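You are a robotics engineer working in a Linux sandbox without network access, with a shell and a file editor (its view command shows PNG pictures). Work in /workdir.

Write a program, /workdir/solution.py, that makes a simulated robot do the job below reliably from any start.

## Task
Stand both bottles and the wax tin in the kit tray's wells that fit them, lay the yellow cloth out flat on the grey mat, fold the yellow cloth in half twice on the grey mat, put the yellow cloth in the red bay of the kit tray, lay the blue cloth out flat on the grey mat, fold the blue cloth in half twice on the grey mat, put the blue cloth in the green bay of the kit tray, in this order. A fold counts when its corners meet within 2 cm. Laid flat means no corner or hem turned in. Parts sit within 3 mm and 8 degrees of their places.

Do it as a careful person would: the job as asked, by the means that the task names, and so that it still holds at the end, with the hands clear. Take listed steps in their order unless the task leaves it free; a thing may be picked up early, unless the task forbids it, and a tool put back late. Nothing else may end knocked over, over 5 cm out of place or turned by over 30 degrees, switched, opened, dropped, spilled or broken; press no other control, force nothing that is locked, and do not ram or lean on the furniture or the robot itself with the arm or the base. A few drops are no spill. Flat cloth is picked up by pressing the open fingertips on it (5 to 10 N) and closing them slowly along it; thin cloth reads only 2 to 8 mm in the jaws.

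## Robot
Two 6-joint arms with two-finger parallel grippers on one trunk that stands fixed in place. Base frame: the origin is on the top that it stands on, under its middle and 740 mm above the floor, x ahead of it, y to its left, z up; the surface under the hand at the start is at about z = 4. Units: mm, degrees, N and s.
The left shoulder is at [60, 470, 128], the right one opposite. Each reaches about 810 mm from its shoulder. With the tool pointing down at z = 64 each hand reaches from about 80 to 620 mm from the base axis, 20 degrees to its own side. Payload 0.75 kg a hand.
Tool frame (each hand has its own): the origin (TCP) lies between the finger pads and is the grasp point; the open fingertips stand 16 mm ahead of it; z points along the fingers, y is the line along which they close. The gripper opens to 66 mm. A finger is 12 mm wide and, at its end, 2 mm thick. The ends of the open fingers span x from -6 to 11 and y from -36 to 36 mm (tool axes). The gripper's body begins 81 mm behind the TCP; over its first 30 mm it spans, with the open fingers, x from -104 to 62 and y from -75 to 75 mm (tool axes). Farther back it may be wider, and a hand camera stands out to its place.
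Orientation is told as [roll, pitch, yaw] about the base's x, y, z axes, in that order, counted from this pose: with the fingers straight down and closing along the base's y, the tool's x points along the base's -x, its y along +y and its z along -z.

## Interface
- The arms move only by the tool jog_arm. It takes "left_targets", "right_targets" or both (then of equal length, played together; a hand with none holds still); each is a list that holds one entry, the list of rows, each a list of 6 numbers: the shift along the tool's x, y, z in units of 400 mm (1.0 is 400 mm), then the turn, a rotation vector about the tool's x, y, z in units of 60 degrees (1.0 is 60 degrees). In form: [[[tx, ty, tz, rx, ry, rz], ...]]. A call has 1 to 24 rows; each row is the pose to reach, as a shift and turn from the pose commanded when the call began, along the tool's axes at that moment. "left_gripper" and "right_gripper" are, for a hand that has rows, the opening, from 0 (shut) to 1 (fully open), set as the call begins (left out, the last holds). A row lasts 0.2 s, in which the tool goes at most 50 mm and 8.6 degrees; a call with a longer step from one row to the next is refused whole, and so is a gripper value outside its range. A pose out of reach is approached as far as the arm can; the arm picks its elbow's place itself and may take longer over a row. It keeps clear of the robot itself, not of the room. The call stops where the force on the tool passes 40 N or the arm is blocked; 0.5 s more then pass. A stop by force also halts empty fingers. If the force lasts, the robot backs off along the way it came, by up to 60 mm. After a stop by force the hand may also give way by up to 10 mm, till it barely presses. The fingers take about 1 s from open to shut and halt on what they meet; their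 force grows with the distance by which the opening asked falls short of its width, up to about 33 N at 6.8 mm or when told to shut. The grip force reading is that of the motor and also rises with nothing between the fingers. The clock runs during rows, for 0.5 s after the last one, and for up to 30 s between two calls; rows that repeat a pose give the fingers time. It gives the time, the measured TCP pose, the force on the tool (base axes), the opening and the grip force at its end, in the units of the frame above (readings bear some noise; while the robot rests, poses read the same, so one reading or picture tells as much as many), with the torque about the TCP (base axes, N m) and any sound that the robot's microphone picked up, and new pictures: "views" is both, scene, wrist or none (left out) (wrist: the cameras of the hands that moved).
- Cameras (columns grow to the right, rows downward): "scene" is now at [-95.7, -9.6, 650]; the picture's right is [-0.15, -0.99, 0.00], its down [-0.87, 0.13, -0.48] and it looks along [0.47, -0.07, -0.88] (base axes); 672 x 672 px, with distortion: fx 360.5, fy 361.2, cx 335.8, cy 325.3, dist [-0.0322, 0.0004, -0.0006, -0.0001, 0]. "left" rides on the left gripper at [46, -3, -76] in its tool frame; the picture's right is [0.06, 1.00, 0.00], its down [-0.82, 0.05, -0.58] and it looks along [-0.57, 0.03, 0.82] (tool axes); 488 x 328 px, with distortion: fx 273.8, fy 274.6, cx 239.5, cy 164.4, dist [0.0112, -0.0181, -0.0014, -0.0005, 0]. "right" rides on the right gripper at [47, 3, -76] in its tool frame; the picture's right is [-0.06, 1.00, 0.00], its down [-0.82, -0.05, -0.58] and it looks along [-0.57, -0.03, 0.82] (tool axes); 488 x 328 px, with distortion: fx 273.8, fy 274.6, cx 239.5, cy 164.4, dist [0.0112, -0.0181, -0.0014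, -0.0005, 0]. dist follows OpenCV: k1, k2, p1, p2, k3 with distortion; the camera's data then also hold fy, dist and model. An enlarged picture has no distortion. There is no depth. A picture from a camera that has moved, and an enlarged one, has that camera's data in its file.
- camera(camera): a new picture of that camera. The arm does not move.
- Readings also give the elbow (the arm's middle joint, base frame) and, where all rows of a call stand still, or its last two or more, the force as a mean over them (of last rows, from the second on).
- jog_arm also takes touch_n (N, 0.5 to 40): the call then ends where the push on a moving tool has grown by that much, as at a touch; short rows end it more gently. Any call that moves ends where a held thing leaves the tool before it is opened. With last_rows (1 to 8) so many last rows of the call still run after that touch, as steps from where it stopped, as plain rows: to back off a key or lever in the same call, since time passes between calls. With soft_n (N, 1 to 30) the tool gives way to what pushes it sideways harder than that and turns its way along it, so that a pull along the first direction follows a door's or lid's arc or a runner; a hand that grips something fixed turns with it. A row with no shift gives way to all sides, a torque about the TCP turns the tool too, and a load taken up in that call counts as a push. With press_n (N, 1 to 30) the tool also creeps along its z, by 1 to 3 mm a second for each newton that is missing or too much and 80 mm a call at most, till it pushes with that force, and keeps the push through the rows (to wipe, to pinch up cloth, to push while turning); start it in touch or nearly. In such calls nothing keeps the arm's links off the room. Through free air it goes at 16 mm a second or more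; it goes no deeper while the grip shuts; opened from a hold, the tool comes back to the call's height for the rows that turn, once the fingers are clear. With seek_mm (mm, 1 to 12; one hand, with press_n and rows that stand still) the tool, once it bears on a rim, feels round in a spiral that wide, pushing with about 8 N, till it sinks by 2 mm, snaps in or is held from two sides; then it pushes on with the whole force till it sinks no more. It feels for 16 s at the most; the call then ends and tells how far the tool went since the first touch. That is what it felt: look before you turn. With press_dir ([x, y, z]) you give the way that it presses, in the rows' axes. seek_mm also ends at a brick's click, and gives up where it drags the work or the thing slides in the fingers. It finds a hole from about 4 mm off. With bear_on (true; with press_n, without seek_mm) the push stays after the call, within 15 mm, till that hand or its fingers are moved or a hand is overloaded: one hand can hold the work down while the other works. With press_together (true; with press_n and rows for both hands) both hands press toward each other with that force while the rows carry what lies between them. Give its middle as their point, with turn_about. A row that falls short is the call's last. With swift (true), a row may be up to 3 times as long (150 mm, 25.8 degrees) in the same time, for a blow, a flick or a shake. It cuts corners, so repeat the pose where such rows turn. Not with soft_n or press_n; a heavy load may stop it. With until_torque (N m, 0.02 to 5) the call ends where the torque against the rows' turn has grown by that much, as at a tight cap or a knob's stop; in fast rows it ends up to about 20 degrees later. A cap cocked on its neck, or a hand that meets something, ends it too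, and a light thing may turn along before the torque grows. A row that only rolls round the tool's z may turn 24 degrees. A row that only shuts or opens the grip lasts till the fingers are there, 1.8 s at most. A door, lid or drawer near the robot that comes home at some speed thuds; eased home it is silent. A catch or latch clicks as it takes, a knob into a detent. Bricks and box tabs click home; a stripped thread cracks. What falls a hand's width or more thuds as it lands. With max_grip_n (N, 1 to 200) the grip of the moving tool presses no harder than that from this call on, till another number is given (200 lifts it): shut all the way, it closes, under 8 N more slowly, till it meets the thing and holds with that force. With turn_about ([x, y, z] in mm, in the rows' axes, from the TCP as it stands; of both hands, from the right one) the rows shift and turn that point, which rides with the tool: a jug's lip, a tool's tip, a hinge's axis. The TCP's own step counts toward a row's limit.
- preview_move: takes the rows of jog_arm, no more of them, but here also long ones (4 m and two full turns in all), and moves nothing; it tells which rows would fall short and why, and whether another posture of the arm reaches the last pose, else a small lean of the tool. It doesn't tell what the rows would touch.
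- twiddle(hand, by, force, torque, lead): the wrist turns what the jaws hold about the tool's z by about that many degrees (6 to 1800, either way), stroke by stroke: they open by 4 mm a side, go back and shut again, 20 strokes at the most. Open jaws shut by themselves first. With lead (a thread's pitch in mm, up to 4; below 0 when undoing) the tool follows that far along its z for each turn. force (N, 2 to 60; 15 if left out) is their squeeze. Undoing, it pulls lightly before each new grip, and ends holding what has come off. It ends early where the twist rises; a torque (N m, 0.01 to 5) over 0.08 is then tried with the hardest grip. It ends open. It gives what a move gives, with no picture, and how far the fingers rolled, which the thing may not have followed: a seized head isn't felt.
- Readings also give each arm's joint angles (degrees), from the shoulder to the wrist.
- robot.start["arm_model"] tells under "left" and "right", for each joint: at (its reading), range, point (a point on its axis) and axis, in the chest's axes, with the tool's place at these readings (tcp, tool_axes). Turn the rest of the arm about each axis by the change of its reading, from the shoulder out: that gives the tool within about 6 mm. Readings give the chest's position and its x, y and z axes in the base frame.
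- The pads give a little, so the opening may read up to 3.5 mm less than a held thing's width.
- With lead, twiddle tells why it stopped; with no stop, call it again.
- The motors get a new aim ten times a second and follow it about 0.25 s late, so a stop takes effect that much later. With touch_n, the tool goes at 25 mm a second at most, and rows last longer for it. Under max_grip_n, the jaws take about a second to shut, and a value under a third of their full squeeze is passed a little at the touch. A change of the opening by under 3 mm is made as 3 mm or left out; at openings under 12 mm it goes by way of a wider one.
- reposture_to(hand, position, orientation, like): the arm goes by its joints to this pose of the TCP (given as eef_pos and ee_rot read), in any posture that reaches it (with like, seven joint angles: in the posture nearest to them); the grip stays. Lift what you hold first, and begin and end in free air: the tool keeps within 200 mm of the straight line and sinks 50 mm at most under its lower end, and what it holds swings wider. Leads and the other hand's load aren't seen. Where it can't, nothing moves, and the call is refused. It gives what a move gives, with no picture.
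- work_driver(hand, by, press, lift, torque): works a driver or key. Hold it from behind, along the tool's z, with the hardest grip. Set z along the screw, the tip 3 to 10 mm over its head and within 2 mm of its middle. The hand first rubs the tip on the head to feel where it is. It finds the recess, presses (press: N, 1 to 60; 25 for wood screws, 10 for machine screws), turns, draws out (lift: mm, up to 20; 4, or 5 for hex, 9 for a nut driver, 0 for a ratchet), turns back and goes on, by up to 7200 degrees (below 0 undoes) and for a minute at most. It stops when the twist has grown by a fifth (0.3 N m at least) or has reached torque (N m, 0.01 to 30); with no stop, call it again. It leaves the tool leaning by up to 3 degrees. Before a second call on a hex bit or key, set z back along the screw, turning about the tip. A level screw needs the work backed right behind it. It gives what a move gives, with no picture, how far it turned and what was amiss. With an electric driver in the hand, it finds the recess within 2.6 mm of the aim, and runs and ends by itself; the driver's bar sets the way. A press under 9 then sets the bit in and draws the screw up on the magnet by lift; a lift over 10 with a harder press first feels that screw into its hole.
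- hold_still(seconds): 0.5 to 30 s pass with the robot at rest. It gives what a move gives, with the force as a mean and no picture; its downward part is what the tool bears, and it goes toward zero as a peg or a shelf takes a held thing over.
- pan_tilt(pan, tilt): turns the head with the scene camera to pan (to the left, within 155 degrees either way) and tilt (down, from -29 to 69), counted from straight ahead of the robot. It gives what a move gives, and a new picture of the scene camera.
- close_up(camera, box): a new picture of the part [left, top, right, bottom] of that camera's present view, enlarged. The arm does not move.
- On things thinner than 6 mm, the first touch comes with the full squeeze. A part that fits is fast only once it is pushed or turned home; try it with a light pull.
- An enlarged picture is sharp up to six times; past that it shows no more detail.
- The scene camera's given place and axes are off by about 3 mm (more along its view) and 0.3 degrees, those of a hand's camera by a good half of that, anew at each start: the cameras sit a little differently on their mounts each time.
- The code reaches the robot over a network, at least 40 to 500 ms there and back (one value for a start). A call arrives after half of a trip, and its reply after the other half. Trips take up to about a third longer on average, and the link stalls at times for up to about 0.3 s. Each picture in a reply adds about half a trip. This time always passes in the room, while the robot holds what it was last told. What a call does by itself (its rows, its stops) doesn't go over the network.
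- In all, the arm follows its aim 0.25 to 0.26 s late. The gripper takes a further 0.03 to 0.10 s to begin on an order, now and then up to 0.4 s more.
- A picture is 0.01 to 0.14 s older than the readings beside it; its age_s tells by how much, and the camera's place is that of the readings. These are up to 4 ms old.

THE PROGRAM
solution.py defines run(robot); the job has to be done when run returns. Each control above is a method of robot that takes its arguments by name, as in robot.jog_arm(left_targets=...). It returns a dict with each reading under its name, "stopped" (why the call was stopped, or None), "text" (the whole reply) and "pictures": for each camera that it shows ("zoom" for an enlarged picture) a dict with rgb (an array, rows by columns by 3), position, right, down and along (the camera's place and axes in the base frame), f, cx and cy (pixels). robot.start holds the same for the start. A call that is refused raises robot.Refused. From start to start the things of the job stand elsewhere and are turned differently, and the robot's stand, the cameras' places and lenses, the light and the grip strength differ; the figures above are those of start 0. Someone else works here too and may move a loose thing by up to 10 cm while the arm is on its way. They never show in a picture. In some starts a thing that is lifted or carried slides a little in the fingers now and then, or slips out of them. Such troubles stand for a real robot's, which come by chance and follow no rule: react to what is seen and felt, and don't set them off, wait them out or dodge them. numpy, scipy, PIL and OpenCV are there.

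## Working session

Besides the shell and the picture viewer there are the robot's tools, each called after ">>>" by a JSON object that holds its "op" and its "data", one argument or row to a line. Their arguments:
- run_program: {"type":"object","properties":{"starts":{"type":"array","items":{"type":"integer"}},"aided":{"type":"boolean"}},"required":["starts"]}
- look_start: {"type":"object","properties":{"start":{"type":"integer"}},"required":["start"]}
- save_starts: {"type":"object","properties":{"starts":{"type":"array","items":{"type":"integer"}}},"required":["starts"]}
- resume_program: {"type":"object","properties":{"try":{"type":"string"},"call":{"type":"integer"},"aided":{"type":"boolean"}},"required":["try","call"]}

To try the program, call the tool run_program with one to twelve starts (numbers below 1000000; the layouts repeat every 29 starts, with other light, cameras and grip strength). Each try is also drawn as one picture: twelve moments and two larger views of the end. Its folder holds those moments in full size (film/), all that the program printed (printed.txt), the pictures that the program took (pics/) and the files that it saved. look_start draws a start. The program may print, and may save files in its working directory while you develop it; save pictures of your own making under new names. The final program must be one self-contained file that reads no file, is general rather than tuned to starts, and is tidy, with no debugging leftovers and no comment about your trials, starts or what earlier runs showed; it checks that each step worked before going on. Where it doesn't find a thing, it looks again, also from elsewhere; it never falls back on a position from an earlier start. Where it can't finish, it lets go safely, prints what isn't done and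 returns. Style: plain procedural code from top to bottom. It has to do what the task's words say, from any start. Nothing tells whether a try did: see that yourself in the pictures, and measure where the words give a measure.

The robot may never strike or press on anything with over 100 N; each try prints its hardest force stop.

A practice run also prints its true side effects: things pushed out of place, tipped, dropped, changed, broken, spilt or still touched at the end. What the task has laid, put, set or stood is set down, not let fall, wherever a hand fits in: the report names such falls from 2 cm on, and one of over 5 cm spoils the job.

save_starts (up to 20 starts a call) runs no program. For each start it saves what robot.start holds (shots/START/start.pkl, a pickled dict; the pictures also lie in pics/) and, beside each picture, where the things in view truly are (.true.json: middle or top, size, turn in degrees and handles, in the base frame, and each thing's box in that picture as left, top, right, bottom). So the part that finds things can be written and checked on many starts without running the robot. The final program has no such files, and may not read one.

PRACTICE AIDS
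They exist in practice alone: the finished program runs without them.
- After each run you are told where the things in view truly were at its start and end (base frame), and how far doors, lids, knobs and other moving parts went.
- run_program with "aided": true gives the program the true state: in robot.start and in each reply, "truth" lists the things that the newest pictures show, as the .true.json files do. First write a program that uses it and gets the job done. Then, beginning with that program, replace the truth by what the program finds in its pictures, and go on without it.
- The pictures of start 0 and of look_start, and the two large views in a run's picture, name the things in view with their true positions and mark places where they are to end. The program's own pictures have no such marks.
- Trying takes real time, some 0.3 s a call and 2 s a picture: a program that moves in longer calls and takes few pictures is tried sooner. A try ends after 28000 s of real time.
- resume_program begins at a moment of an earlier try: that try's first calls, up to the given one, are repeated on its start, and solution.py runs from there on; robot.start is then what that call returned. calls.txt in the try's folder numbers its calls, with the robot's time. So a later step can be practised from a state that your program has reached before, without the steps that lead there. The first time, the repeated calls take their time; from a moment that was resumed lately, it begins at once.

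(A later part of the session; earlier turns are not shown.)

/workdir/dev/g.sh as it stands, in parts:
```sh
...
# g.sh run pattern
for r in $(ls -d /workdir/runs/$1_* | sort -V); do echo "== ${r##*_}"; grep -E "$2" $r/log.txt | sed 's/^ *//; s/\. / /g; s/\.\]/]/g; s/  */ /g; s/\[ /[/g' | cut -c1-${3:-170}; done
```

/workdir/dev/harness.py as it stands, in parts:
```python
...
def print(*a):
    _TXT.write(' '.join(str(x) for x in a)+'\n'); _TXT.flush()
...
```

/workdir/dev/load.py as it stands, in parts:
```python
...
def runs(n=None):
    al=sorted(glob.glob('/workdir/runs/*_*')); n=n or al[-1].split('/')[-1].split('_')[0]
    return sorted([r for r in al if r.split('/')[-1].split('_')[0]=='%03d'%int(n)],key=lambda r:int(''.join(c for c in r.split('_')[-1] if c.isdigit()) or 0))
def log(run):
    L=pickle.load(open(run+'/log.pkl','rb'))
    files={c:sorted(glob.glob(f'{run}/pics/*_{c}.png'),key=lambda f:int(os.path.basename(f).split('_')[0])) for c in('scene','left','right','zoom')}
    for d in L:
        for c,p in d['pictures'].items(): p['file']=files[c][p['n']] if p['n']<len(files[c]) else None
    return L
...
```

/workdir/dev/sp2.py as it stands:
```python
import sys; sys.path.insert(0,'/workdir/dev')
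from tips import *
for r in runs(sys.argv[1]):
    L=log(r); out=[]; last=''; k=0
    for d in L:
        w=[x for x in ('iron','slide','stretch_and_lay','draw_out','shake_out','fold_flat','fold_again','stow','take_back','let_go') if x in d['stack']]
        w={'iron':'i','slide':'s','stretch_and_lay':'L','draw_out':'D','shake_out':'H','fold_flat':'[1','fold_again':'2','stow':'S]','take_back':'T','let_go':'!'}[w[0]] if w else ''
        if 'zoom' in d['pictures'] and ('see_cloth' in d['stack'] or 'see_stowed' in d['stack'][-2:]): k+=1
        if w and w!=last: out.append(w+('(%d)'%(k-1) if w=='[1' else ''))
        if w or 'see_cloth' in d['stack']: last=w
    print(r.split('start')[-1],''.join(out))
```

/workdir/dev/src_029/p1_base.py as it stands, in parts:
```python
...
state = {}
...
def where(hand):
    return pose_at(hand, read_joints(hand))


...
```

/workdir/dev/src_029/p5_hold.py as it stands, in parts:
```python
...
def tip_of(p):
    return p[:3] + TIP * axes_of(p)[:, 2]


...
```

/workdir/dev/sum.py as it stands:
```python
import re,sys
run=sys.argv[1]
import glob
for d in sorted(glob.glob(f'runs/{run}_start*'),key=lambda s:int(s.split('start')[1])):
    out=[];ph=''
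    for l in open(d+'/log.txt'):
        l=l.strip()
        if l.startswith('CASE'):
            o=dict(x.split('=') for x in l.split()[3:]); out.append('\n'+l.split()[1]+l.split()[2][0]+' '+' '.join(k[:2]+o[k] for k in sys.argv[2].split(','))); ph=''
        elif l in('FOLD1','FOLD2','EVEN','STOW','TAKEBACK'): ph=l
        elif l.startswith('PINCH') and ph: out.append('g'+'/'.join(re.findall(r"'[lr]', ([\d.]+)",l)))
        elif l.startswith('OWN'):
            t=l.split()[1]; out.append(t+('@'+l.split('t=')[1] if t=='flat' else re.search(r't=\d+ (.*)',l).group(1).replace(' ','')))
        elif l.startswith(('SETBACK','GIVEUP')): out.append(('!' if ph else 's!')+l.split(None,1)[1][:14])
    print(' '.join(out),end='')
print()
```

```bash
cd /workdir; cat dev/s2.py; python3 dev/s2.py 029 one,two,bay aside,bite; cat dev/v2.py; cat dev/log1.py dev/common.py
```

```text
import re,sys,glob,numpy as np
run=sys.argv[1]; tags=sys.argv[2].split(',')
for d in sorted(glob.glob(f'runs/{run}_start*'),key=lambda s:int(s.split('start')[1])):
    out=[]
    for l in open(d+'/log.txt'):
        l=l.strip()
        if l.startswith('CASE'):
            o=dict(x.split('=') for x in l.split()[3:]); head=l.split()[1]+l.split()[2][0]+' '+' '.join(k[:2]+o[k] for k in sys.argv[3].split(',')); first=True; ref=None
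        elif l.startswith(('OWN','WATCH')):
            t=l.split()[1]; c=np.array(eval(re.search(r'\[\[.*\]\]',l).group(0)))
            if t=='one': ref=c[3] if o.get('way','L')=='L' else c[2]; ref=ref*[1,1,0]
            if t in tags:
                if first: print('\n'+head,end=''); first=False
                r=ref if t not in('bay','flat') else c[3]*[1,1,0]
                print(' |',t,' '.join('%d,%d,%d'%tuple(p) for p in c-r),end='')
print()

0y as0 bi36 | one 0,241,23 1,3,18 0,0,12 -3,252,11 | two -6,4,13 -4,0,12 -2,0,9 -13,14,20 | bay 12,3,10 17,-2,17 21,-4,12 0,0,20
0b as20 bi46 | one -8,231,18 -5,0,31 0,0,5 -16,239,12 | two -1,-2,8 -11,-10,9 5,-2,5 0,-13,14 | bay -10,6,8 -4,-9,10 5,2,6 0,0,13
3y as20 bi36 | one 2,257,9 5,11,19 0,0,5 4,256,5 | two 11,6,17 6,9,18 2,0,5 -17,162,23
3y as0 bi46 | one 0,249,16 3,-2,8 0,0,9 7,238,20 | two 4,-8,18 1,-6,5 -1,-1,6 1,3,14 | bay 20,6,25 19,2,18 7,-4,10 0,0,13
4y as20 bi46 | one -1,253,5 1,2,13 0,0,5 1,254,5 | two -3,-4,19 0,3,6 -1,1,5 -4,3,24 | bay 9,11,25 3,0,9 1,-1,6 0,0,22
5y as20 bi54 | one -6,253,23 -3,15,20 0,0,5 -6,252,6 | two -1,-3,10 -4,7,11 2,0,5 4,4,22 | bay 15,-1,13 15,1,12 6,-9,7 0,0,20
5b as0 bi36 | one 3,251,21 -2,1,5 0,0,5 -2,252,5 | two 13,-22,5 -8,5,5 -1,0,5 -7,-2,10 | bay 49,30,6 21,17,6 37,36,6 0,0,6
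6y as0 bi36 | one -4,234,24 -10,-2,6 0,0,11 -7,248,5 | two -3,-7,5 -9,-6,5 1,3,7 -13,-17,23 | bay 16,5,7 2,-6,6 -8,0,12 0,0,28
7y as0 bi46 | one -1,246,14 5,-2,17 0,0,8 -1,254,6 | two 1,-8,17 1,-3,8 1,0,7 7,-5,16 | bay 15,1,20 17,-1,10 14,0,8 0,0,19
7b as20 bi54 | one 5,246,16 8,10,17 0,0,5 11,248,11 | two 12,-2,8 6,0,6 1,0,5 16,5,12 | bay 8,-7,24 5,-11,16 -10,-27,6 0,0,24
8y as0 bi54 | one 0,252,14 -4,7,10 0,0,5 -1,253,5 | two 17,7,9 -5,12,6 -4,7,5 3,-4,12 | bay -10,9,10 -18,-10,6 -29,5,6 0,0,16
9y as20 bi36 | one -15,251,9 -11,3,17 0,0,5 -16,256,9 | two -17,-7,9 -4,-6,7 -1,0,5 -8,-7,9 | bay 12,5,18 13,7,16 10,9,6 0,0,10
10y as20 bi46 | one 0,246,23 7,9,21 0,0,5 10,240,5 | two -1,2,14 1,0,14 1,1,5 8,4,20 | bay 5,-9,17 1,-10,16 7,-6,6 0,0,23
11y as20 bi54 | one -3,247,16 4,9,25 0,0,12 3,249,15 | two -10,-2,12 -2,-3,10 0,-3,7 10,7,11 | bay 5,-25,22 5,-18,22 3,-16,15 0,0,20
11b as0 bi36 | one 13,246,6 -12,-6,14 0,0,11 -1,247,7 | two 8,-4,27 -12,-11,12 1,1,8 -13,3,18 | bay 6,43,33 26,27,33 24,42,24 0,0,15
import sys; sys.path.insert(0,'/workdir/dev')
from tips import *
# v2.py run tag cols size start:nth ... : raw zooms (contrast raised) that go with the nth 'OWN tag' line
n,tag,cols,S=sys.argv[1],sys.argv[2],int(sys.argv[3]),int(sys.argv[4]); ims=[]
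for a in sys.argv[5:]:
    s,nth=a.split(':'); r=[r for r in runs(n) if r.split('start')[-1]==s][0]; L=log(r)
    lines=open(r+'/log.txt').read().split('\n')
    for tg in tag.split(','):
        hits=[int([x for x in lines[:k] if x.startswith('#') and 'zoom:' in x][-1].split()[0][1:]) for k,l in enumerate(lines) if l.strip().startswith('OWN '+tg)]
        i=hits[int(nth)]; cam,st=cam_of(L[i]); state.update(st); t=true_of(L,i,st['colour']+' cloth')
        c=np.array(t['own_corners'])+st['shift']; c=c[st['order']] if 'order' in st else c
        q=project(cam,np.array(t['corners'])[:,:2].tolist() and np.insert(np.array(t['corners'])[:,:2]+st['shift'][:2],2,10,1)); m=q.mean(0); h=np.abs(q-m).max()*1.15
        M=np.array([[S/2/h,0,S/2-m[0]*S/2/h],[0,S/2/h,S/2-m[1]*S/2/h]]); im=cv2.warpAffine(cam['rgb'],M,(S,S),flags=cv2.INTER_CUBIC)
        g=cv2.GaussianBlur(im.astype(np.float32),(0,0),0.9); ref=np.median(g[S//3:2*S//3,S//3:2*S//3].mean(2)); im=np.clip(175*(g/ref)**2.2,0,255).astype(np.uint8)
        for k,p in enumerate(project(cam,c)): cv2.circle(im,tuple((M@[*p,1]).astype(int)),3,[(255,0,0),(0,160,0),(0,0,0),(255,0,255)][k],-1)
        ims.append(label(im,a+' '+tg))
show(ims,cols)
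def corner_looks(colour,shape):
    c=own(colour); o=shape['outline']; n=len(o); out=[]
    for i in range(4):
        j=int(np.argmin([distance(p,shape['corners'][i]) for p in c])); eye=state['scene']['position']; q=(eye+(c[j]-eye)*(5.5-eye[2])/(c[j,2]-eye[2]))[:2]
        k=np.linalg.norm(o-q,axis=1).argmin()
        a=min(np.degrees(np.arccos(np.clip(unit(o[(m+9)%n]-o[m%n])@unit(o[(m-9)%n]-o[m%n]),-1,1))) for m in range(k-3,k+4)); d=distance(o[k],q); z=c[j,2]-surface(c[j])
        out.append(('X' if (a>138 or d>=5) and z<9 else 'U' if (a>125 or d>=5) and z>=9 else 'm' if a>118 else 'o',round(a),round(d),round(z),j))
    return out
def gaps_of(colour):
    c=own(colour); return sorted(round(float(np.linalg.norm(c[i]-c[j]))) for i in range(4) for j in range(i))
def report(colour,shape):
    t=truth(colour+' cloth')
    if not t: print('   SEEN',colour,'area %.2f'%(shape['area']/CLOTH_SIZE[colour]**2),shape['sides'].round(),shape['missing'].round(),round(shape['ragged'])); return
    print('   SEEN',colour,'area %.2f'%(shape['area']/CLOTH_SIZE[colour]**2),shape['sides'].round(),shape['missing'].round(),'rag %.0f'%shape['ragged'],'|',t['lies_open'],'top',t['top_z'],
          ' '.join('%s%d/%d/%d'%c[:4] for c in corner_looks(colour,shape)) if t['lies_open']>0.85 else 'D%s z%s'%(gaps_of(colour),own(colour)[:,2]))
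def held_state():
    c=own(state['colour'])
    print('   HOLD',[(h[0],gap(h),(c[np.argmin(np.linalg.norm(c-tip_of(where(h)),axis=1))]-tip_of(where(h))).round().tolist()) for h in HANDS if where(h)[2]<200],c[:,2])
def setup(robot):
    if robot.start['time']>0:
        key=min(RESUME,key=lambda k:abs(k[0]-robot.start['time'])+abs(k[1]-robot.start['left_eef_pos'][0]))
        state.update(RESUME[key],robot=robot,reply=robot.start); state['resumed']={k:state[k] for k in('mount','scene')}
        for h in HANDS: resync(h)
        print('   RESUMED',state['case'],key,robot.start['time']); return
    wake(robot); park(*HANDS); survey()
    for h in HANDS[::-1]: calibrate_hand(h)
    state['shift']=np.r_[state['mat'][:2]-truth('grey mat')['top'][:2],0]
def which(robot):
    key=[round(v,1) for v in robot.start['left_eef_pos']]
    return KEYS.index(key) if key in KEYS else 0
def own(colour): return np.array(truth(colour+' cloth')['own_corners'])+state['shift']
```

```bash
cd /workdir; python3 dev/v2.py 029 one,two,bay 6 240 0:0 0:1 4:0 5:0 5:1 6:0 7:0 7:1 8:0 11:1
```

```text
(no output)
```

View /workdir/view/a.png

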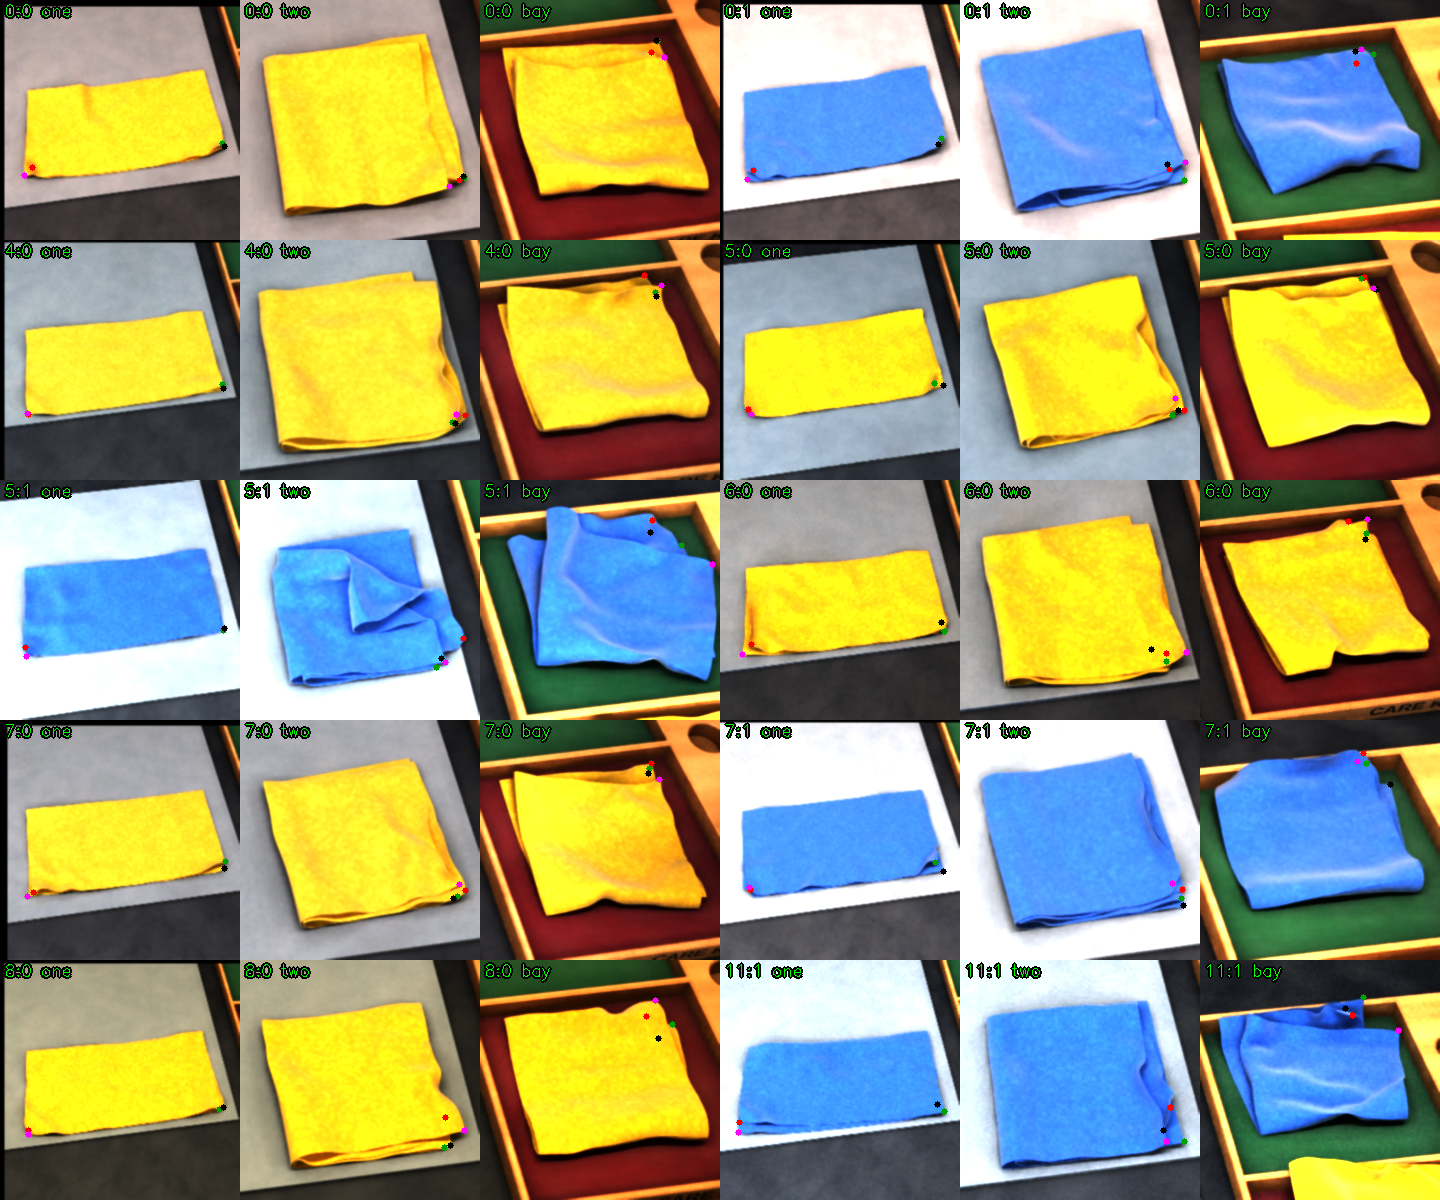

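```bash
cd /workdir; python3 dev/sum.py 027 way 2>/dev/null | cut -c1-200; sed -n '/def fold_again/,$p' dev/src_027/p7_fold.py | sed -n '/^def /,$p' | grep -n "" | sed -n '25,100p' | cut -d: -f2-
```

```text
0y waR s!stopped in row flat@263 g8.3/8.3 one[2,15] g2.9 !the yellow clo
1y waL flat@311 g5.4/7.5 one[5,7] g2.0 two[52,52] g1.0 nose[37,37] even[45,45] g1.7 bay[52,55] 
1b waL flat@620 g6.1/2.0 one[3,4] g1.7 g1.7 g2.0 two[133,133] !bad fold
2y waL flat@312 g5.8/7.4 one[2,14] g1.8 g2.3 two[137,140] !bad fold 
2y waR flat@981 g3.0/5.1 one[2,7] g2.1 two[20,22] g61.4 nose[20,22] even[20,22] g3.2 bay[132,132]
3y waR flat@274 g2.1/3.6 one[4,19] g2.1 two[21,21] g2.3 nose[19,23] even[21,26] g2.3 bay[133,136] 
3b waL s!the blue cloth
4y waL flat@188 g8.2/7.1 one[18,41] g21.0 two[59,60] g0.6 nose[56,58] even[58,59] g2.3 bay[27,29] 
4b waL flat@699 g6.1/5.9 one[11,8] g2.5 two[29,31] g1.7 nose[32,32] even[33,33] g2.1 bay[31,31]
5y waL flat@492 g3.7/6.3 one[20,11] !out of reach 
5y waR flat@1371 g5.7/7.8 one[10,7] g2.3 two[39,41] g2.1 nose[28,32] even[33,37] g2.3 bay[202,202]
6y waR flat@441 g8.2/5.8 one[12,6] g2.5 two[28,30] g3.8 nose[28,39] even[20,30] g2.2 bay[199,199] 
6b waL flat@750 g1.9/7.3 one[13,2] g0.0 g1.6 g2.1 !the blue cloth
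7y waL flat@374 g2.2/8.7 one[6,2] g1.6 g2.2 two[14,28] g5.3 nose[13,20] even[20,28] g9.3 bay[48,51] 
7b waL flat@749 g3.1/7.1 one[5,15] g9.0 two[143,143] !bad fold
8y waL flat@228 g3.8/5.9 one[4,13] g2.4 two[24,36] g9.1 nose[15,41] even[23,35] g7.7 bay[26,27] 
8b waR s!stopped in row flat@1414 g7.0/4.2 one[8,5] g3.1 !the blue cloth
9y waR flat@156 g2.2/6.4 one[16,19] g1.7 g1.4 g0.0 !the cloth was  
9y waL flat@421 g2.0/1.7 one[4,15] g1.7 g2.0 two[111,112] !bad fold 
9y waL s!the yellow clo
10y waL flat@285 g2.3/2.3 one[3,9] g1.8 g2.3 two[40,40] g1.4 nose[32,32] even[26,28] g2.5 bay[21,21] 
10b waL flat@664 g2.3/2.1 one[5,6] g1.6 g1.8 g1.8 !the cloth was 
11y waL flat@221 g5.0/6.8 one[2,16] g1.8 g1.8 g1.8 !the cloth was  
11y waR flat@747 g3.2/3.2 one[18,6] g1.8 g2.5 two[27,29] g5.4 nose[17,30] even[23,27] g2.2 bay[153,154]
    stay(down, 4, {"right": width}, views="wrist")
    glide(down, {"right": (depth + width / 2 + 2) * way})
    stay(down, 1, views="wrist")
    watch("off", down)
    rise(down, 70)


def even_up(shape, corner, hand, top):
    """Close the fingers on the open corner from both sides, which brings its four tips into line."""
    inward = unit(shape["corners"].mean(0) - shape["corners"][corner])
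    across = toward(heading(inward) + 90)
    tip = shape["outline"][np.argmin(shape["outline"] @ inward)]
    for depth in range(OPTION["nose"], 8, -2):
        reach = span_along(shape, tip + (depth + 6) * inward, across)
        if np.ptp(reach) < 62:
            break
    place = tip + depth * inward + reach.mean() * across
    p = flat_pinch(hand, place, across)
    p = shifted(p, [0, 0, top - surface(place)])
    print("   NOSE", depth, np.ptp(reach).round())
    pinch({hand: p}, {hand: FULL_GAP}, {hand: across}, 5, 0, (0,))
    stay([hand], 1, views="wrist")
    note("nose", state["colour"])
    resync(hand)
    if OPTION["free"] == "lift":
        descend({hand: raised({hand: p}, 4)[hand]}, (10, 0))
        stay([hand], 3, {hand: 14})
    else:
        stay([hand], 5, {hand: 50}, press_n=2)
    rise([hand], 70)


def stow(shape, felt):
    """Take the folded cloth by the side that faces its bay, and draw it in."""
    middle, bay = shape["corners"].mean(0), placed(BAYS[felt], state["tray"])
    back = unit(middle - bay)
    p, held = scoop(edge_at(shape, middle, back), back, 6)
    end = bay - back * (distance(middle, held) + OPTION["in"])
    carry({"right": holding_pose("right", np.r_[held - 25 * back, 55], p[3])}, {"right": holding_pose("right", np.r_[end + 130 * back, 72], p[3])}, pace=15)
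    resync("right")
    down = facing("right", tip_pose(np.r_[end, TRAY_FLOOR + 12], p[3], -10 * back))
    carry({"right": holding_pose("right", np.r_[end + 60 * back, 62], p[3])}, raised({"right": down}, 20), pace=15)
    set_down({"right": down}, {"right": back}, 24, 26)


def see_stowed(colour, felt):
    """The shape of a cloth in or over its bay, or None."""
    park(*HANDS)
    locate_tray()
    bay = np.r_[placed(BAYS[felt], state["tray"]), state["tray"][2]]
    region = square_of(bay, np.array(BAY_SIZE) + 50, TRAY_TOP)
    shape = cloth_shape(scene_zoom(region), colour, TRAY_FLOOR + 6, region)
    return shape and squared_up(shape)


def take_back(shape, size):
    """Take a cloth out of its bay by a pleat, and trail it across the mat."""
    line = toward(state["tray"][2] + 90)
    p = shifted(flat_pinch("right", shape["middle"], line), [0, 0, TRAY_FLOOR + 4])
    pinch({"right": p}, {"right": 44}, {"right": line}, 4, 0)
    trail("right", p, line, 20, size)
```

```bash
cd /workdir; cat dev/tips.py | head -60; grep -A12 "STOW" runs/029_start7/log.txt | head -40 | cut -c1-220
```

```text
import sys; sys.path.insert(0,'/workdir/dev')
from load import *
exec(src())
def cam_of(d):
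    st=pickle.loads(d['state']); return nudged(pic(d),st['scene error']),st
def true_of(L,i,name):
    for d in L[i::-1]:
        for t in d.get('truth') or []:
            if t['name']==name: return t
def draw(cam,sh,t,shift,z=3):
    im=cam['rgb'].copy()
    px=lambda p:tuple(int(v) for v in project(cam,np.r_[p[:2],z if len(p)<3 else p[2]]))
    if t:
        for k,c in enumerate(t['own_corners']): cv2.circle(im,px(np.array(c)+shift),5,(255,0,255),-1)
    if sh:
        for tp in sh['tips']:
            cv2.line(im,px(tp['place']),px(tp['place']-12*tp['inward']),(255,0,0),2); q=px(tp['place']-22*tp['inward'])
            cv2.putText(im,'%d'%(100*tp['clean']),(q[0]-12,q[1]+8),0,0.8,(0,0,0),4);cv2.putText(im,'%d'%(100*tp['clean']),(q[0]-12,q[1]+8),0,0.8,(255,255,255),2)
    return im
if __name__=='__main__':
    ims=[]
    for n in (9,10):
      for r in runs(n):
        L=log(r)
        zs=[i for i,d in enumerate(L) if 'zoom' in d['pictures']][2:]
        for i in zs[:1]+zs[-1:]:
            cam,st=cam_of(L[i]); shift=np.r_[st['mat'][:2]-true_of(L,i,'grey mat')['top'][:2],0]
            col=max(('yellow','blue'),key=lambda c:cloth_mask(cam,c).sum())
            sh=cloth_shape(cam,col,3); ims.append(label(draw(cam,sh,true_of(L,i,col+' cloth'),shift),f'{r[-8:]} {i} {sh["area"]:.0f}'))
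    show(ims[:15],5,scale=0.5)
    print(np.array(L[0]['arm_model']['left']['range']))
   STOW
#198 attempt>locate_tray>scene_zoom close_up t=None w=1 zoom:14
   TRAY [-0. -0. -0.] 278
#199 stow>scoop>pinch>travel  t=329.9 w=2 |r n14 [267.2 -96.1  88.7   3.6  -0.2  -4.5] F[-4.6, -7.2, 0.0] g53.9/0.0
#200 pinch>touch_down>descend>move  t=330.9 w=1 |r n1 [271.1 -90.8  56.1   3.3   0.4  -4.5] F[0.7, 0.6, 4.4] g53.9/0.1
#201 pinch>touch_down>descend>move  t=332.0 w=1 |r n2 [265.6 -93.2  33.    3.3   0.4  -5.1] F[0.3, 1.9, 3.0] g53.9/0.0
#202 scoop>pinch>touch_down>move  t=333.3 w=2 |r n3 [265.5 -92.   22.    3.5   0.4  -4.7] F[-0.7, -2.7, 19.3] g51.8/0.0
#203 pinch>touch_down>press>stay  t=334.6 w=3 |r n3 [265.5 -92.4  22.2   3.5   0.4  -4.8] F[-1.0, -3.9, 10.3] g52.7/0.1
#204 pinch>touch_down>press>stay  t=335.8 w=2 |r n2 [265.5 -92.5  22.1   3.5   0.4  -4.8] F[-1.2, -5.5, 12.3] g53.0/0.2
#205 attempt>stow>scoop>pinch  t=337.1 w=5 |r n3 [ 261.7 -110.2   21.6    4.2    1.    -3.4] F[2.1, 11.1, 13.2] g2.5/22.1
#206 scoop>pinch>wait_for_jaws>stay  t=338.0 w=4 |r n1 [ 261.7 -110.2   21.6    4.2    1.    -3.4] F[2.4, 11.4, 13.5] g2.5/21.8
   PINCH 0 [('r', 2.5, 17, 'at 0.1 z 6.2 tilt 4.8')]
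#207 attempt>stow>carry>move  t=341.7 w=12 |r n15 [ 276.  -178.   138.3    2.9   -0.6  -27.7] F[0.7, 1.4, -6.8] g2.2/21.9
--
   STOW
#415 attempt>locate_tray>scene_zoom close_up t=None w=1 zoom:32
   TRAY [-0. -0. -0.] 271
#416 stow>scoop>pinch>travel  t=695.4 w=2 |r n14 [248.9 -97.8  85.4   1.3  -0.3  -4.7] F[-3.7, -8.1, 0.0] g62.0/0.1
#417 pinch>touch_down>descend>move  t=696.4 w=1 |r n1 [253.  -91.2  57.4   0.9   0.3  -4.7] F[0.5, 0.8, 3.7] g62.0/0.0
#418 pinch>touch_down>descend>move  t=697.5 w=1 |r n2 [250.  -93.5  33.    0.7   0.1  -5.1] F[0.7, 0.9, 4.4] g62.0/0.0
#419 scoop>pinch>touch_down>move  t=698.8 w=2 |r n3 [250.4 -92.   22.1   0.9   0.1  -4.7] F[-0.9, -3.2, 17.9] g59.8/0.0
#420 pinch>touch_down>press>stay  t=700.1 w=1 |r n3 [250.5 -92.4  22.2   1.2   0.2  -4.9] F[-2.4, -6.1, 11.2] g60.8/0.1
#421 pinch>touch_down>press>stay  t=701.2 w=1 |r n2 [250.5 -92.4  22.2   1.2   0.2  -4.9] F[-1.3, -4.5, 11.8] g60.8/0.2
#422 attempt>stow>scoop>pinch  t=703.0 w=10 |r n3 [ 248.3 -118.9   21.3    1.8    0.6   -3.8] F[-0.6, 2.7, 16.2] g9.3/22.0
#423 scoop>pinch>wait_for_jaws>stay  t=704.0 w=6 |r n1 [ 248.3 -118.9   21.3    1.6    0.6   -3.8] F[1.0, 5.4, 16.5] g9.3/22.0
   PINCH 0 [('r', 9.3, 27, 'at -0.9 z 6.3 tilt 4.9')]
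#424 scoop>pinch>rise>move  t=704.9 w=6 |r n1 [ 247.4 -125.4   22.     1.4    0.2   -5.5] F[1.5, 4.2, -0.8] g8.1/20.3
```

```bash
cd /workdir; cat > dev/hl.py <<'E'
import sys,re; sys.path.insert(0,'/workdir/dev')
from tips import *
for r in sorted(runs(sys.argv[1]),key=lambda s:int(s.split('start')[-1])):
    L=log(r); lines=open(r+'/log.txt').read().split('\n'); last=0; C={}
    for k,l in enumerate(lines):
        if l.startswith('#'):
            last=int(l.split()[0][1:])
            if 'wait_for_jaws' in l: jaw=last
        l=l.strip()
        if l.startswith('CASE'): o=dict(x.split('=') for x in l.split()[3:]); head=l.split()[1]+l.split()[2][0]
        if l.startswith('OWN'):
            t=l.split()[1]; C[t]=np.array(eval(re.search(r'\[\[.*\]\]',l).group(0)),float)
            def tip(i):
                i=max(j for j in range(i+1) if L[j]['what']=='jog_arm'); state.update(pickle.loads(L[i]['state'])); state['reply']=L[i]; return tip_of(where('right'))
            if t=='hang':
                a=tip(jaw); b=tip(last); o4=[2,1,0,3]
                before=np.linalg.norm(C['two']-a,axis=1)[o4]; hang=np.linalg.norm(C['hang']-b,axis=1)[o4]
            if t=='bay':
                i=max(j for j in range(last) if 'descend' in L[j]['stack'] and 'set_down' in L[j]['stack']); e=tip(i); bay=np.linalg.norm(C['bay']-e,axis=1)[o4]
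                print(head,o['aside'],o['bite'],'before',before.round(),'hang',(hang-before).round(),'bay',(bay-before).round(),'dx',((C['bay']-e)[o4,0]+(C['two']-a)[o4,1]).round(),'dy',((C['bay']-e)[o4,1]-(C['two']-a)[o4,0]).round())
E
python3 dev/hl.py 29
```

```text
0y 0 36 before [109. 110. 107. 103.] hang [19. 13.  2.  1.] bay [13.  7.  3. -1.] dx [ 0. -4. -5. -7.] dy [-23. -19. -12.  -8.]
0b 20 46 before [74. 87. 76. 86.] hang [10. 10.  7. 10.] bay [21.  5.  4.  4.] dx [14. -3. -1. -2.] dy [-17. -12.  -7. -14.]
3y 0 46 before [102. 105. 106.  98.] hang [16. 11. 20. 12.] bay [6. 9. 7. 2.] dx [ 0.  7.  6. -3.] dy [-10.  -6.  -5.  -8.]
4y 20 46 before [79. 77. 85. 80.] hang [13. 18. 15. 12.] bay [14. 17.  9. 11.] dx [ 6. 10.  9.  7.] dy [-18. -18.  -4. -14.]
5y 20 54 before [77. 73. 81. 74.] hang [22. 24. 16. 10.] bay [18. 24. 17. 10.] dx [ 2. 18.  8.  0.] dy [-32. -16. -21. -25.]
5b 0 36 before [108. 107. 122. 113.] hang [15. 10. 11. -2.] bay [9. 7. 8. 0.] dx [  8.  -3.  -2. -31.] dy [ -1. -13. -21. -31.]
6y 0 36 before [ 82.  95.  93. 108.] hang [29. 21. 20.  7.] bay [14. 14. 23. -4.] dx [10. 11. 24. -2.] dy [-10.  -6.  -1.   4.]
7y 0 46 before [ 97. 100. 105.  99.] hang [20. 16. 11.  2.] bay [13. 13.  5.  0.] dx [  2.   2.  -5. -17.] dy [-20. -21. -19. -26.]
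7b 20 54 before [82. 80. 79. 72.] hang [20. 28. 27. 26.] bay [14. 19. 19. 17.] dx [-1. 14. 15. 14.] dy [-24. -13. -15. -12.]
8y 0 54 before [86. 83. 75. 91.] hang [ 0.  9. 11. 10.] bay [-13.   8.   9.   6.] dx [-18.  -2.   1.  -0.] dy [  1. -13. -16. -11.]
9y 20 36 before [ 92.  99. 105. 101.] hang [23. 20. 16.  5.] bay [22. 19. 13.  9.] dx [12.  9.  7. -5.] dy [-26. -25. -14. -28.]
10y 20 46 before [90. 91. 90. 86.] hang [10. -0.  7.  3.] bay [7. 1. 5. 2.] dx [ 5. -2.  4.  1.] dy [-4. -8. -5. -5.]
11y 20 54 before [78. 79. 82. 65.] hang [20. 25. 26. 24.] bay [16. 18. 18. 21.] dx [15. 17. 18. 22.] dy [-8. -8. -7. -2.]
11b 0 36 before [ 90. 107.  93.  98.] hang [29. 24. 31. 13.] bay [13.  4. -6. 12.] dx [19.  9. -4. -3.] dy [  7.   5.   1. -21.]
```

```bash
cd /workdir; cat > dev/zs.py <<'E'
import re,sys,glob,numpy as np
for run in sys.argv[1:]:
  for d in sorted(glob.glob(f'runs/{run}_start*'),key=lambda s:int(s.split('start')[1])):
    out=[];way='';nlay=0;iron=0
    for l in open(d+'/log.txt'):
        l=l.strip()
        if l.startswith('CASE'): head=l.split()[1]+l.split()[2][0]; nlay=0; iron=0
        elif l.startswith('SPAN'): way=l.split()[3]; nlay+=1; iron=0
        elif l.startswith('STROKE'): iron+=1
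        elif l.startswith(('OWN','WATCH')):
            t=l.split()[1]; c=np.array(eval(re.search(r'\[\[.*\]\]',l).group(0)))
            if t=='flat': print('\n'+head,'lays',nlay,way,'ir',iron,end='')
            if t not in('hang','pat'): print(' |',t[:3],*c[:,2],end='')
print()
E
python3 dev/zs.py 029; python3 dev/sp2.py 029 | cut -c1-260
```

```text
0y lays 2 -1.0 ir 3 | fla 17 15 5 5 | one 23 18 12 11 | dow 30 19 12 46 | off 17 15 11 25 | lan 12 10 9 19 | lan 12 11 8 18 | two 13 12 9 20 | bay 10 17 12 20
0b lays 2 -1.0 ir 5 | fla 14 15 20 5 | one 18 31 5 12 | dow 25 24 5 42 | off 15 19 4 26 | lan 8 9 5 13 | two 8 9 5 14 | bay 8 10 6 13
3y lays 1 -1.0 ir 3 | fla 6 18 14 12 | one 9 19 5 5 | dow 22 19 5 24 | off 19 20 5 30 | lan 17 18 5 25 | two 17 18 5 23
3y lays 3 1.0 ir 2 | fla 5 5 10 5 | one 16 8 9 20 | dow 37 8 9 29 | off 24 5 7 17 | lan 14 5 5 12 | lan 15 5 5 13 | two 18 5 6 14 | bay 25 18 10 13
4y lays 3 1.0 ir 2 | fla 5 11 22 13 | one 5 13 5 5 | dow 51 14 5 37 | off 24 7 5 26 | lan 14 6 5 20 | two 19 6 5 24 | bay 25 9 6 22
5y lays 2 -1.0 ir 3 | fla 17 18 8 9 | one 23 20 5 6 | dow 40 20 6 29 | off 16 18 5 24 | lan 7 8 5 14 | two 10 11 5 22 | bay 13 12 7 20
5b lays 3 -1.0 ir 4 | fla 21 5 5 5 | one 21 5 5 5 | dow 39 5 5 23 | off 5 5 5 31 | lan 10 5 5 18 | lan 5 5 5 10 | two 5 5 5 10 | bay 6 6 6 6
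6y lays 6 1.0 ir 5 | fla 21 5 12 13 | one 24 6 11 5 | dow 39 6 11 38 | off 9 5 9 35 | lan 5 5 7 21 | lan 5 5 7 20 | two 5 5 7 23 | bay 7 6 12 28
7y lays 1 -1.0 ir 3 | fla 9 16 5 5 | one 14 17 8 6 | dow 26 16 7 18 | off 23 16 7 27 | lan 18 8 7 12 | lan 16 7 6 16 | two 17 8 7 16 | bay 20 10 8 19
7b lays 2 -1.0 ir 3 | fla 16 15 11 5 | one 16 17 5 11 | dow 18 17 5 33 | off 13 7 5 17 | lan 6 5 5 10 | two 8 6 5 12 | bay 24 16 6 24
8y lays 3 1.0 ir 3 | fla 12 5 21 14 | one 14 10 5 5 | dow 35 11 5 53 | off 23 10 5 45 | lan 6 6 5 13 | lan 6 6 5 7 | two 9 6 5 12 | bay 10 6 6 16
9y lays 1 -1.0 ir 2 | fla 5 17 5 5 | one 9 17 5 9 | dow 47 17 5 44 | off 17 15 5 23 | lan 8 6 5 8 | two 9 7 5 9 | bay 18 16 6 10
10y lays 5 1.0 ir 6 | fla 15 19 15 21 | one 23 21 5 5 | dow 42 21 5 35 | off 21 19 5 22 | lan 13 14 5 22 | two 14 14 5 20 | bay 17 16 6 23
11y lays 2 -1.0 ir 4 | fla 7 20 5 5 | one 16 25 12 15 | dow 37 26 12 38 | off 18 15 9 14 | lan 10 9 6 10 | two 12 10 7 11 | bay 22 22 15 20
11b lays 1 1.0 ir 2 | fla 5 5 11 8 | one 6 14 11 7 | dow 27 13 11 34 | off 28 13 11 26 | lan 28 12 8 20 | lan 27 11 8 19 | two 27 12 8 18 | bay 33 33 24 15
0 LLii[1(4)2S]DLiiLii[1(16)2S]
1 DLLsiiLiiLiiLiiLiiL!
2 DLLiiLiiLiiLiiLi!
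3 DLii[1(4)2!HLLiiLi[1(14)2S]
4 DLiisLiiLi[1(10)2S]DDLLii!
5 LLii[1(4)2S]DLDHLLsii[1(18)2S]
6 DLLLLiiLLii[1(11)2S]
7 Lsii[1(4)2S]DLLii[1(14)2S]
8 DLisiLiiLi[1(10)2S]
9 Li[1(2)2S]DLLLiiLiiLii!
10 DLLLiisLiiLii[1(13)2S]
11 DLiiLii[1(7)2S]DLsi[1(16)2S]
```

```bash
cd /workdir; for s in 1 2 4 9 10; do echo == $s; grep -E "SEEN|SPAN|OWN flat" runs/029_start$s/log.txt | sed 's/   SEEN //; s/yellow/y/; s/blue/b/; s/area //' | grep -vE " D\[" | cut -c1-150 | head -24; done
```

```text
== 1
   SPAN 200 way -1.0 [1.7, 1.7]
   SPAN 187 way -1.0 [1.7, 1.4]
y 0.94 [239. 251. 256. 240.] [15.  2.  5.  7.] rag 11 | 0.92 top 31.0 U145/5/9 o86/0/1 o106/1/1 o118/1/1
y 0.96 [245. 259. 256. 238.] [15.  4. 13.  4.] rag 8 | 0.94 top 31.0 U142/4/9 o88/1/1 X168/1/1 m118/1/2
y 0.99 [257. 256. 246. 251.] [18.  2. 11.  4.] rag 6 | 0.97 top 18.0 U142/5/9 o88/1/1 X167/8/1 o118/2/1
y 0.98 [258. 250. 243. 251.] [13.  1. 11.  3.] rag 6 | 0.96 top 17.0 U138/2/11 o90/1/1 X171/9/1 m119/1/1
   SPAN 204 way 1.0 [2.0, 1.7]
y 0.99 [246. 255. 258. 249.] [ 5. 14.  1. 10.] rag 8 | 0.96 top 19.0 o107/1/2 X170/9/8 o116/0/14 m133/2/2
y 0.99 [249. 254. 256. 250.] [ 3. 15.  3. 10.] rag 6 | 0.96 top 19.0 o107/1/2 U161/6/15 o86/1/11 X161/5/2
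y 0.99 [249. 255. 257. 250.] [ 2. 15.  2. 10.] rag 6 | 0.96 top 20.0 o108/1/1 U160/5/16 o88/1/11 X151/5/2
   SPAN 210 way -1.0 [1.7, 1.4]
y 0.99 [259. 255. 247. 250.] [19.  0.  6.  5.] rag 7 | 0.96 top 18.0 U151/8/14 o83/0/1 X172/0/1 o116/1/1
y 1.00 [258. 255. 251. 250.] [16.  1.  6.  5.] rag 6 | 0.98 top 20.0 U133/4/16 o88/1/1 X173/1/1 o116/1/1
y 1.00 [257. 256. 252. 251.] [16.  0.  7.  4.] rag 6 | 0.98 top 20.0 U132/2/16 o88/1/1 X175/1/1 o116/1/1
   SPAN 201 way 1.0 [2.0, 1.7]
y 0.98 [246. 259. 257. 246.] [ 7. 16.  2. 21.] rag 21 | 0.95 top 19.0 o108/1/1 U167/9/15 o76/0/10 o110/1/6
y 0.99 [251. 255. 257. 250.] [ 5. 15.  0. 12.] rag 7 | 0.97 top 20.0 o105/1/1 U165/6/16 o75/0/7 X139/1/1
y 0.99 [250. 256. 257. 250.] [ 5. 15.  0. 12.] rag 7 | 0.96 top 20.0 o104/1/1 U164/5/16 o78/1/7 X139/1/1
   SPAN 219 way -1.0 [1.7, 1.4]
y 0.99 [257. 254. 249. 248.] [19.  3.  7.  6.] rag 6 | 0.97 top 19.0 U171/10/15 o110/1/7 X173/1/1 o115/1/2
y 1.00 [258. 254. 250. 248.] [16.  0.  6.  6.] rag 6 | 0.97 top 21.0 U145/2/17 o109/0/1 X170/1/1 o116/1/2
y 1.00 [258. 255. 252. 251.] [18.  0.  7.  5.] rag 6 | 0.97 top 21.0 U141/3/17 o108/0/1 X168/0/1 o116/1/2
   SPAN 201 way 1.0 [2.0, 1.7]
y 0.97 [247. 258. 257. 245.] [ 6. 16.  8. 22.] rag 21 | 0.95 top 19.0 o105/1/2 U166/8/15 U142/1/15 o102/0/5
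== 2
   SPAN 229 way -1.0 [1.6, 1.8]
   SPAN 197 way -1.0 [1.6, 1.6]
y 0.96 [248. 236. 257. 254.] [20.  4.  5.  3.] rag 7 | 0.95 top 20.0 U160/10/14 o85/1/1 o115/1/1 o110/1/1
y 1.00 [253. 252. 256. 252.] [15.  1.  2.  2.] rag 3 | 0.98 top 19.0 U148/6/15 o84/1/1 o110/1/1 o108/1/1
y 1.01 [256. 252. 256. 256.] [17.  0.  3.  1.] rag 2 | 0.99 top 19.0 U141/5/15 o87/1/1 o116/2/1 o108/1/1
   SPAN 212 way -1.0 [1.4, 1.6]
y 0.97 [250. 259. 257. 237.] [ 9. 21.  1. 14.] rag 5 | 0.95 top 17.0 U145/3/13 U172/14/9 o80/1/3 X165/10/1
y 1.01 [258. 258. 255. 250.] [10. 17.  1. 12.] rag 3 | 0.98 top 21.0 U159/0/14 U167/1/17 o80/1/3 X156/10/1
y 1.01 [257. 256. 255. 252.] [10. 15.  1. 12.] rag 4 | 0.98 top 20.0 U159/1/14 U150/1/16 o80/1/3 X141/9/1
   SPAN 202 way -1.0 [1.6, 1.6]
y 1.01 [249. 255. 258. 256.] [18.  5.  7.  4.] rag 3 | 0.98 top 21.0 U156/9/17 o111/1/1 o118/1/1 m127/1/1
y 1.00 [255. 258. 256. 246.] [15.  4.  7.  1.] rag 3 | 0.99 top 21.0 U150/7/17 o109/0/1 o115/1/1 m134/1/1
y 1.01 [254. 257. 257. 249.] [16.  3.  8.  2.] rag 3 | 0.99 top 21.0 U145/6/17 o110/0/1 o117/1/1 m131/1/1
   SPAN 214 way 1.0 [1.6, 1.6]
y 0.99 [253. 258. 257. 247.] [14. 11. 13.  9.] rag 3 | 0.97 top 22.0 X155/7/1 U138/1/14 X137/7/7 U126/0/18
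y 1.01 [256. 257. 255. 253.] [15.  9.  4.  6.] rag 2 | 0.99 top 21.0 X154/7/1 U136/1/13 U140/1/16 o101/1/17
y 1.02 [256. 256. 257. 256.] [15.  9.  5.  6.] rag 2 | 0.99 top 21.0 X159/8/1 U138/0/13 U138/1/16 o97/1/17
   SPAN 208 way -1.0 [1.6, 2.1]
y 1.01 [255. 258. 256. 255.] [ 3. 16.  3. 13.] rag 13 | 0.98 top 15.0 o91/1/1 o111/1/6 m122/1/1 U157/6/10
y 1.01 [257. 258. 253. 252.] [ 3. 15.  4.  7.] rag 9 | 0.98 top 21.0 o94/0/1 X138/0/2 m120/1/1 m124/1/17
== 4
   SPAN 190 way -1.0 [1.7, 1.7]
y 0.98 [253. 257. 252. 246.] [ 4. 29.  1.  2.] rag 20 | 0.96 top 21.0 o115/0/3 U175/15/13 o86/1/9 o115/1/1
y 1.00 [255. 256. 255. 248.] [ 2. 20.  1.  3.] rag 11 | 0.98 top 24.0 o118/0/4 U165/7/20 o86/2/9 o115/1/1
y 0.99 [252. 254. 254. 250.] [ 1. 18.  2.  5.] rag 5 | 0.97 top 26.0 m120/1/5 U169/7/22 o86/1/9 o116/1/1
y 0.97 [256. 246. 245. 252.] [ 3. 19.  2.  6.] rag 7 | 0.95 top 26.0 m121/1/6 U167/6/22 o92/1/9 o116/2/1
   SPAN 213 way -1.0 [1.7, 1.5]
y 1.01 [255. 254. 253. 255.] [20.  0.  4.  2.] rag 4 | 0.98 top 15.0 U169/16/11 o91/1/2 X147/1/1 m120/1/1
y 1.01 [256. 254. 256. 250.] [13.  2.  4.  2.] rag 4 | 0.98 top 20.0 U154/1/16 o91/1/1 X148/0/1 m118/1/1
y 1.01 [254. 255. 257. 251.] [15.  1.  5.  2.] rag 3 | 0.99 top 19.0 U153/0/15 o90/1/1 X144/1/1 m120/1/1
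   SPAN 217 way 1.0 [0.4, 1.7]
y 1.01 [255. 258. 255. 253.] [ 6.  4. 10.  5.] rag 3 | 0.98 top 17.0 o110/0/1 o115/0/7 U138/7/10 o77/1/13
y 1.02 [257. 257. 255. 254.] [7. 4. 3. 2.] rag 4 | 0.98 top 22.0 o111/0/1 o115/1/7 U131/0/18 o79/1/9
   OWN flat [[257, 101, 5], [256, -151, 11], [498, -145, 22], [504, 98, 13]] t=441 
   SPAN 194 way -1.0 [1.7, 1.7]
   SPAN 200 way -1.0 [1.7, 1.7]
b 0.98 [252. 250. 253. 255.] [ 3. 20.  2. 10.] rag 9 | 0.96 top 17.0 o85/0/1 U170/15/13 o102/1/8 o100/1/1
b 1.00 [257. 255. 253. 254.] [ 1. 20.  1.  9.] rag 6 | 0.99 top 23.0 o96/1/1 U170/5/19 o103/2/9 o103/1/1
b 1.00 [253. 252. 254. 255.] [ 1. 20.  1. 10.] rag 7 | 0.98 top 23.0 o93/0/1 U170/1/19 o106/1/9 o102/0/1
== 9
   SPAN 177 way -1.0 [1.4, 2.0]
y 0.99 [248. 253. 253. 254.] [ 5. 10.  4.  3.] rag 5 | 0.97 top 18.0 o104/0/1 U138/0/14 o113/1/1 o99/1/1
y 0.99 [253. 249. 252. 255.] [4. 7. 1. 2.] rag 2 | 0.98 top 17.0 o103/1/1 U137/0/13 o109/1/1 o100/1/1
   OWN flat [[277, 88, 5], [272, -154, 17], [521, -159, 5], [531, 94, 5]] t=154 
   SPAN 214 way -1.0 [2.2, 1.4]
   SPAN 215 way -1.0 [2.0, 1.7]
   SPAN 199 way -1.0 [1.7, 1.7]
b 0.99 [256. 252. 249. 259.] [21. 14.  8. 10.] rag 8 | 0.96 top 21.0 U174/6/17 U157/3/12 m122/1/1 o101/1/13
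b 1.01 [257. 253. 253. 256.] [16.  9.  2.  4.] rag 3 | 0.98 top 21.0 U173/1/17 U155/1/10 o108/2/1 o100/1/12
b 1.00 [253. 253. 253. 254.] [15.  9.  4.  3.] rag 4 | 0.96 top 20.0 U170/0/16 U161/1/11 o111/1/1 o99/2/13
   SPAN 214 way -1.0 [1.7, 1.4]
b 1.00 [254. 253. 256. 254.] [ 1. 20.  8.  6.] rag 8 | 0.99 top 13.0 o86/0/1 X170/16/4 X153/1/1 o108/1/1
b 1.00 [255. 249. 255. 256.] [ 0. 18.  3.  6.] rag 4 | 0.99 top 23.0 o91/0/1 U173/13/19 m129/1/1 o107/2/1
b 0.99 [251. 249. 256. 255.] [ 1. 18.  3.  7.] rag 4 | 0.97 top 27.0 o95/1/1 U176/7/23 m132/1/1 o106/2/1
   SPAN 205 way 1.0 [1.7, 1.4]
b 0.98 [256. 256. 249. 243.] [20.  6.  9.  1.] rag 3 | 0.95 top 21.0 U165/4/17 m127/0/7 X153/1/1 U135/1/11
b 1.00 [256. 254. 251. 251.] [16.  5.  6.  1.] rag 3 | 0.98 top 20.0 U157/1/16 m128/0/7 m135/1/1 o77/1/11
b 0.99 [253. 254. 254. 249.] [15.  4.  7.  0.] rag 4 | 0.97 top 20.0 U151/1/16 m128/0/7 X140/2/1 o78/1/12
== 10
   SPAN 190 way 1.0 [1.4, 2.8]
   SPAN 201 way -1.0 [1.6, 2.5]
y 0.94 [255. 222. 250. 263.] [ 8. 22.  4. 15.] rag 10 | 0.91 top 21.0 o100/1/4 X174/1/6 o117/0/1 X173/3/1
   SPAN 210 way -1.0 [1.8, 1.6]
y 0.98 [255. 241. 248. 265.] [16. 13.  0.  6.] rag 4 | 0.95 top 18.0 U157/2/13 U169/12/13 o89/0/5 o107/1/11
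y 0.99 [258. 249. 249. 256.] [11. 16.  1.  6.] rag 4 | 0.97 top 19.0 U155/0/12 U175/10/15 o90/1/5 o111/0/11
y 1.01 [258. 251. 253. 257.] [11. 16.  1.  5.] rag 3 | 0.98 top 21.0 U154/0/13 U173/5/17 o85/1/5 o109/1/12
y 1.00 [261. 244. 252. 260.] [12. 16.  0. 12.] rag 5 | 0.96 top 21.0 U153/0/12 U172/4/17 o89/1/5 o105/1/6
   SPAN 214 way -1.0 [1.6, 1.6]
y 1.01 [256. 260. 257. 250.] [ 9.  4. 14.  4.] rag 5 | 0.99 top 21.0 m121/0/4 o92/1/3 X175/0/1 X143/0/1
y 1.02 [256. 259. 258. 252.] [ 6.  2. 15.  3.] rag 4 | 0.99 top 14.0 m118/0/1 o91/1/1 X174/10/1 m131/1/1
y 1.02 [256. 258. 256. 253.] [ 5.  2. 15.  2.] rag 5 | 0.99 top 15.0 o117/0/1 o94/0/1 X173/12/1 m127/1/1
   SPAN 209 way 1.0 [1.8, 1.6]
y 1.01 [257. 253. 254. 258.] [10. 17.  8. 16.] rag 11 | 0.98 top 19.0 U145/0/12 X176/11/7 U158/1/15 o114/3/13
y 1.02 [258. 255. 254. 258.] [ 9. 14.  2. 15.] rag 4 | 0.98 top 19.0 U147/0/11 U168/4/15 o93/1/10 U165/1/15
y 1.01 [257. 254. 254. 255.] [ 8. 14.  2.  8.] rag 3 | 0.98 top 21.0 U149/1/11 U168/4/15 o97/1/11 m121/0/17
   OWN flat [[259, 107, 15], [251, -131, 19], [491, -145, 15], [497, 94, 21]] t=668 
```

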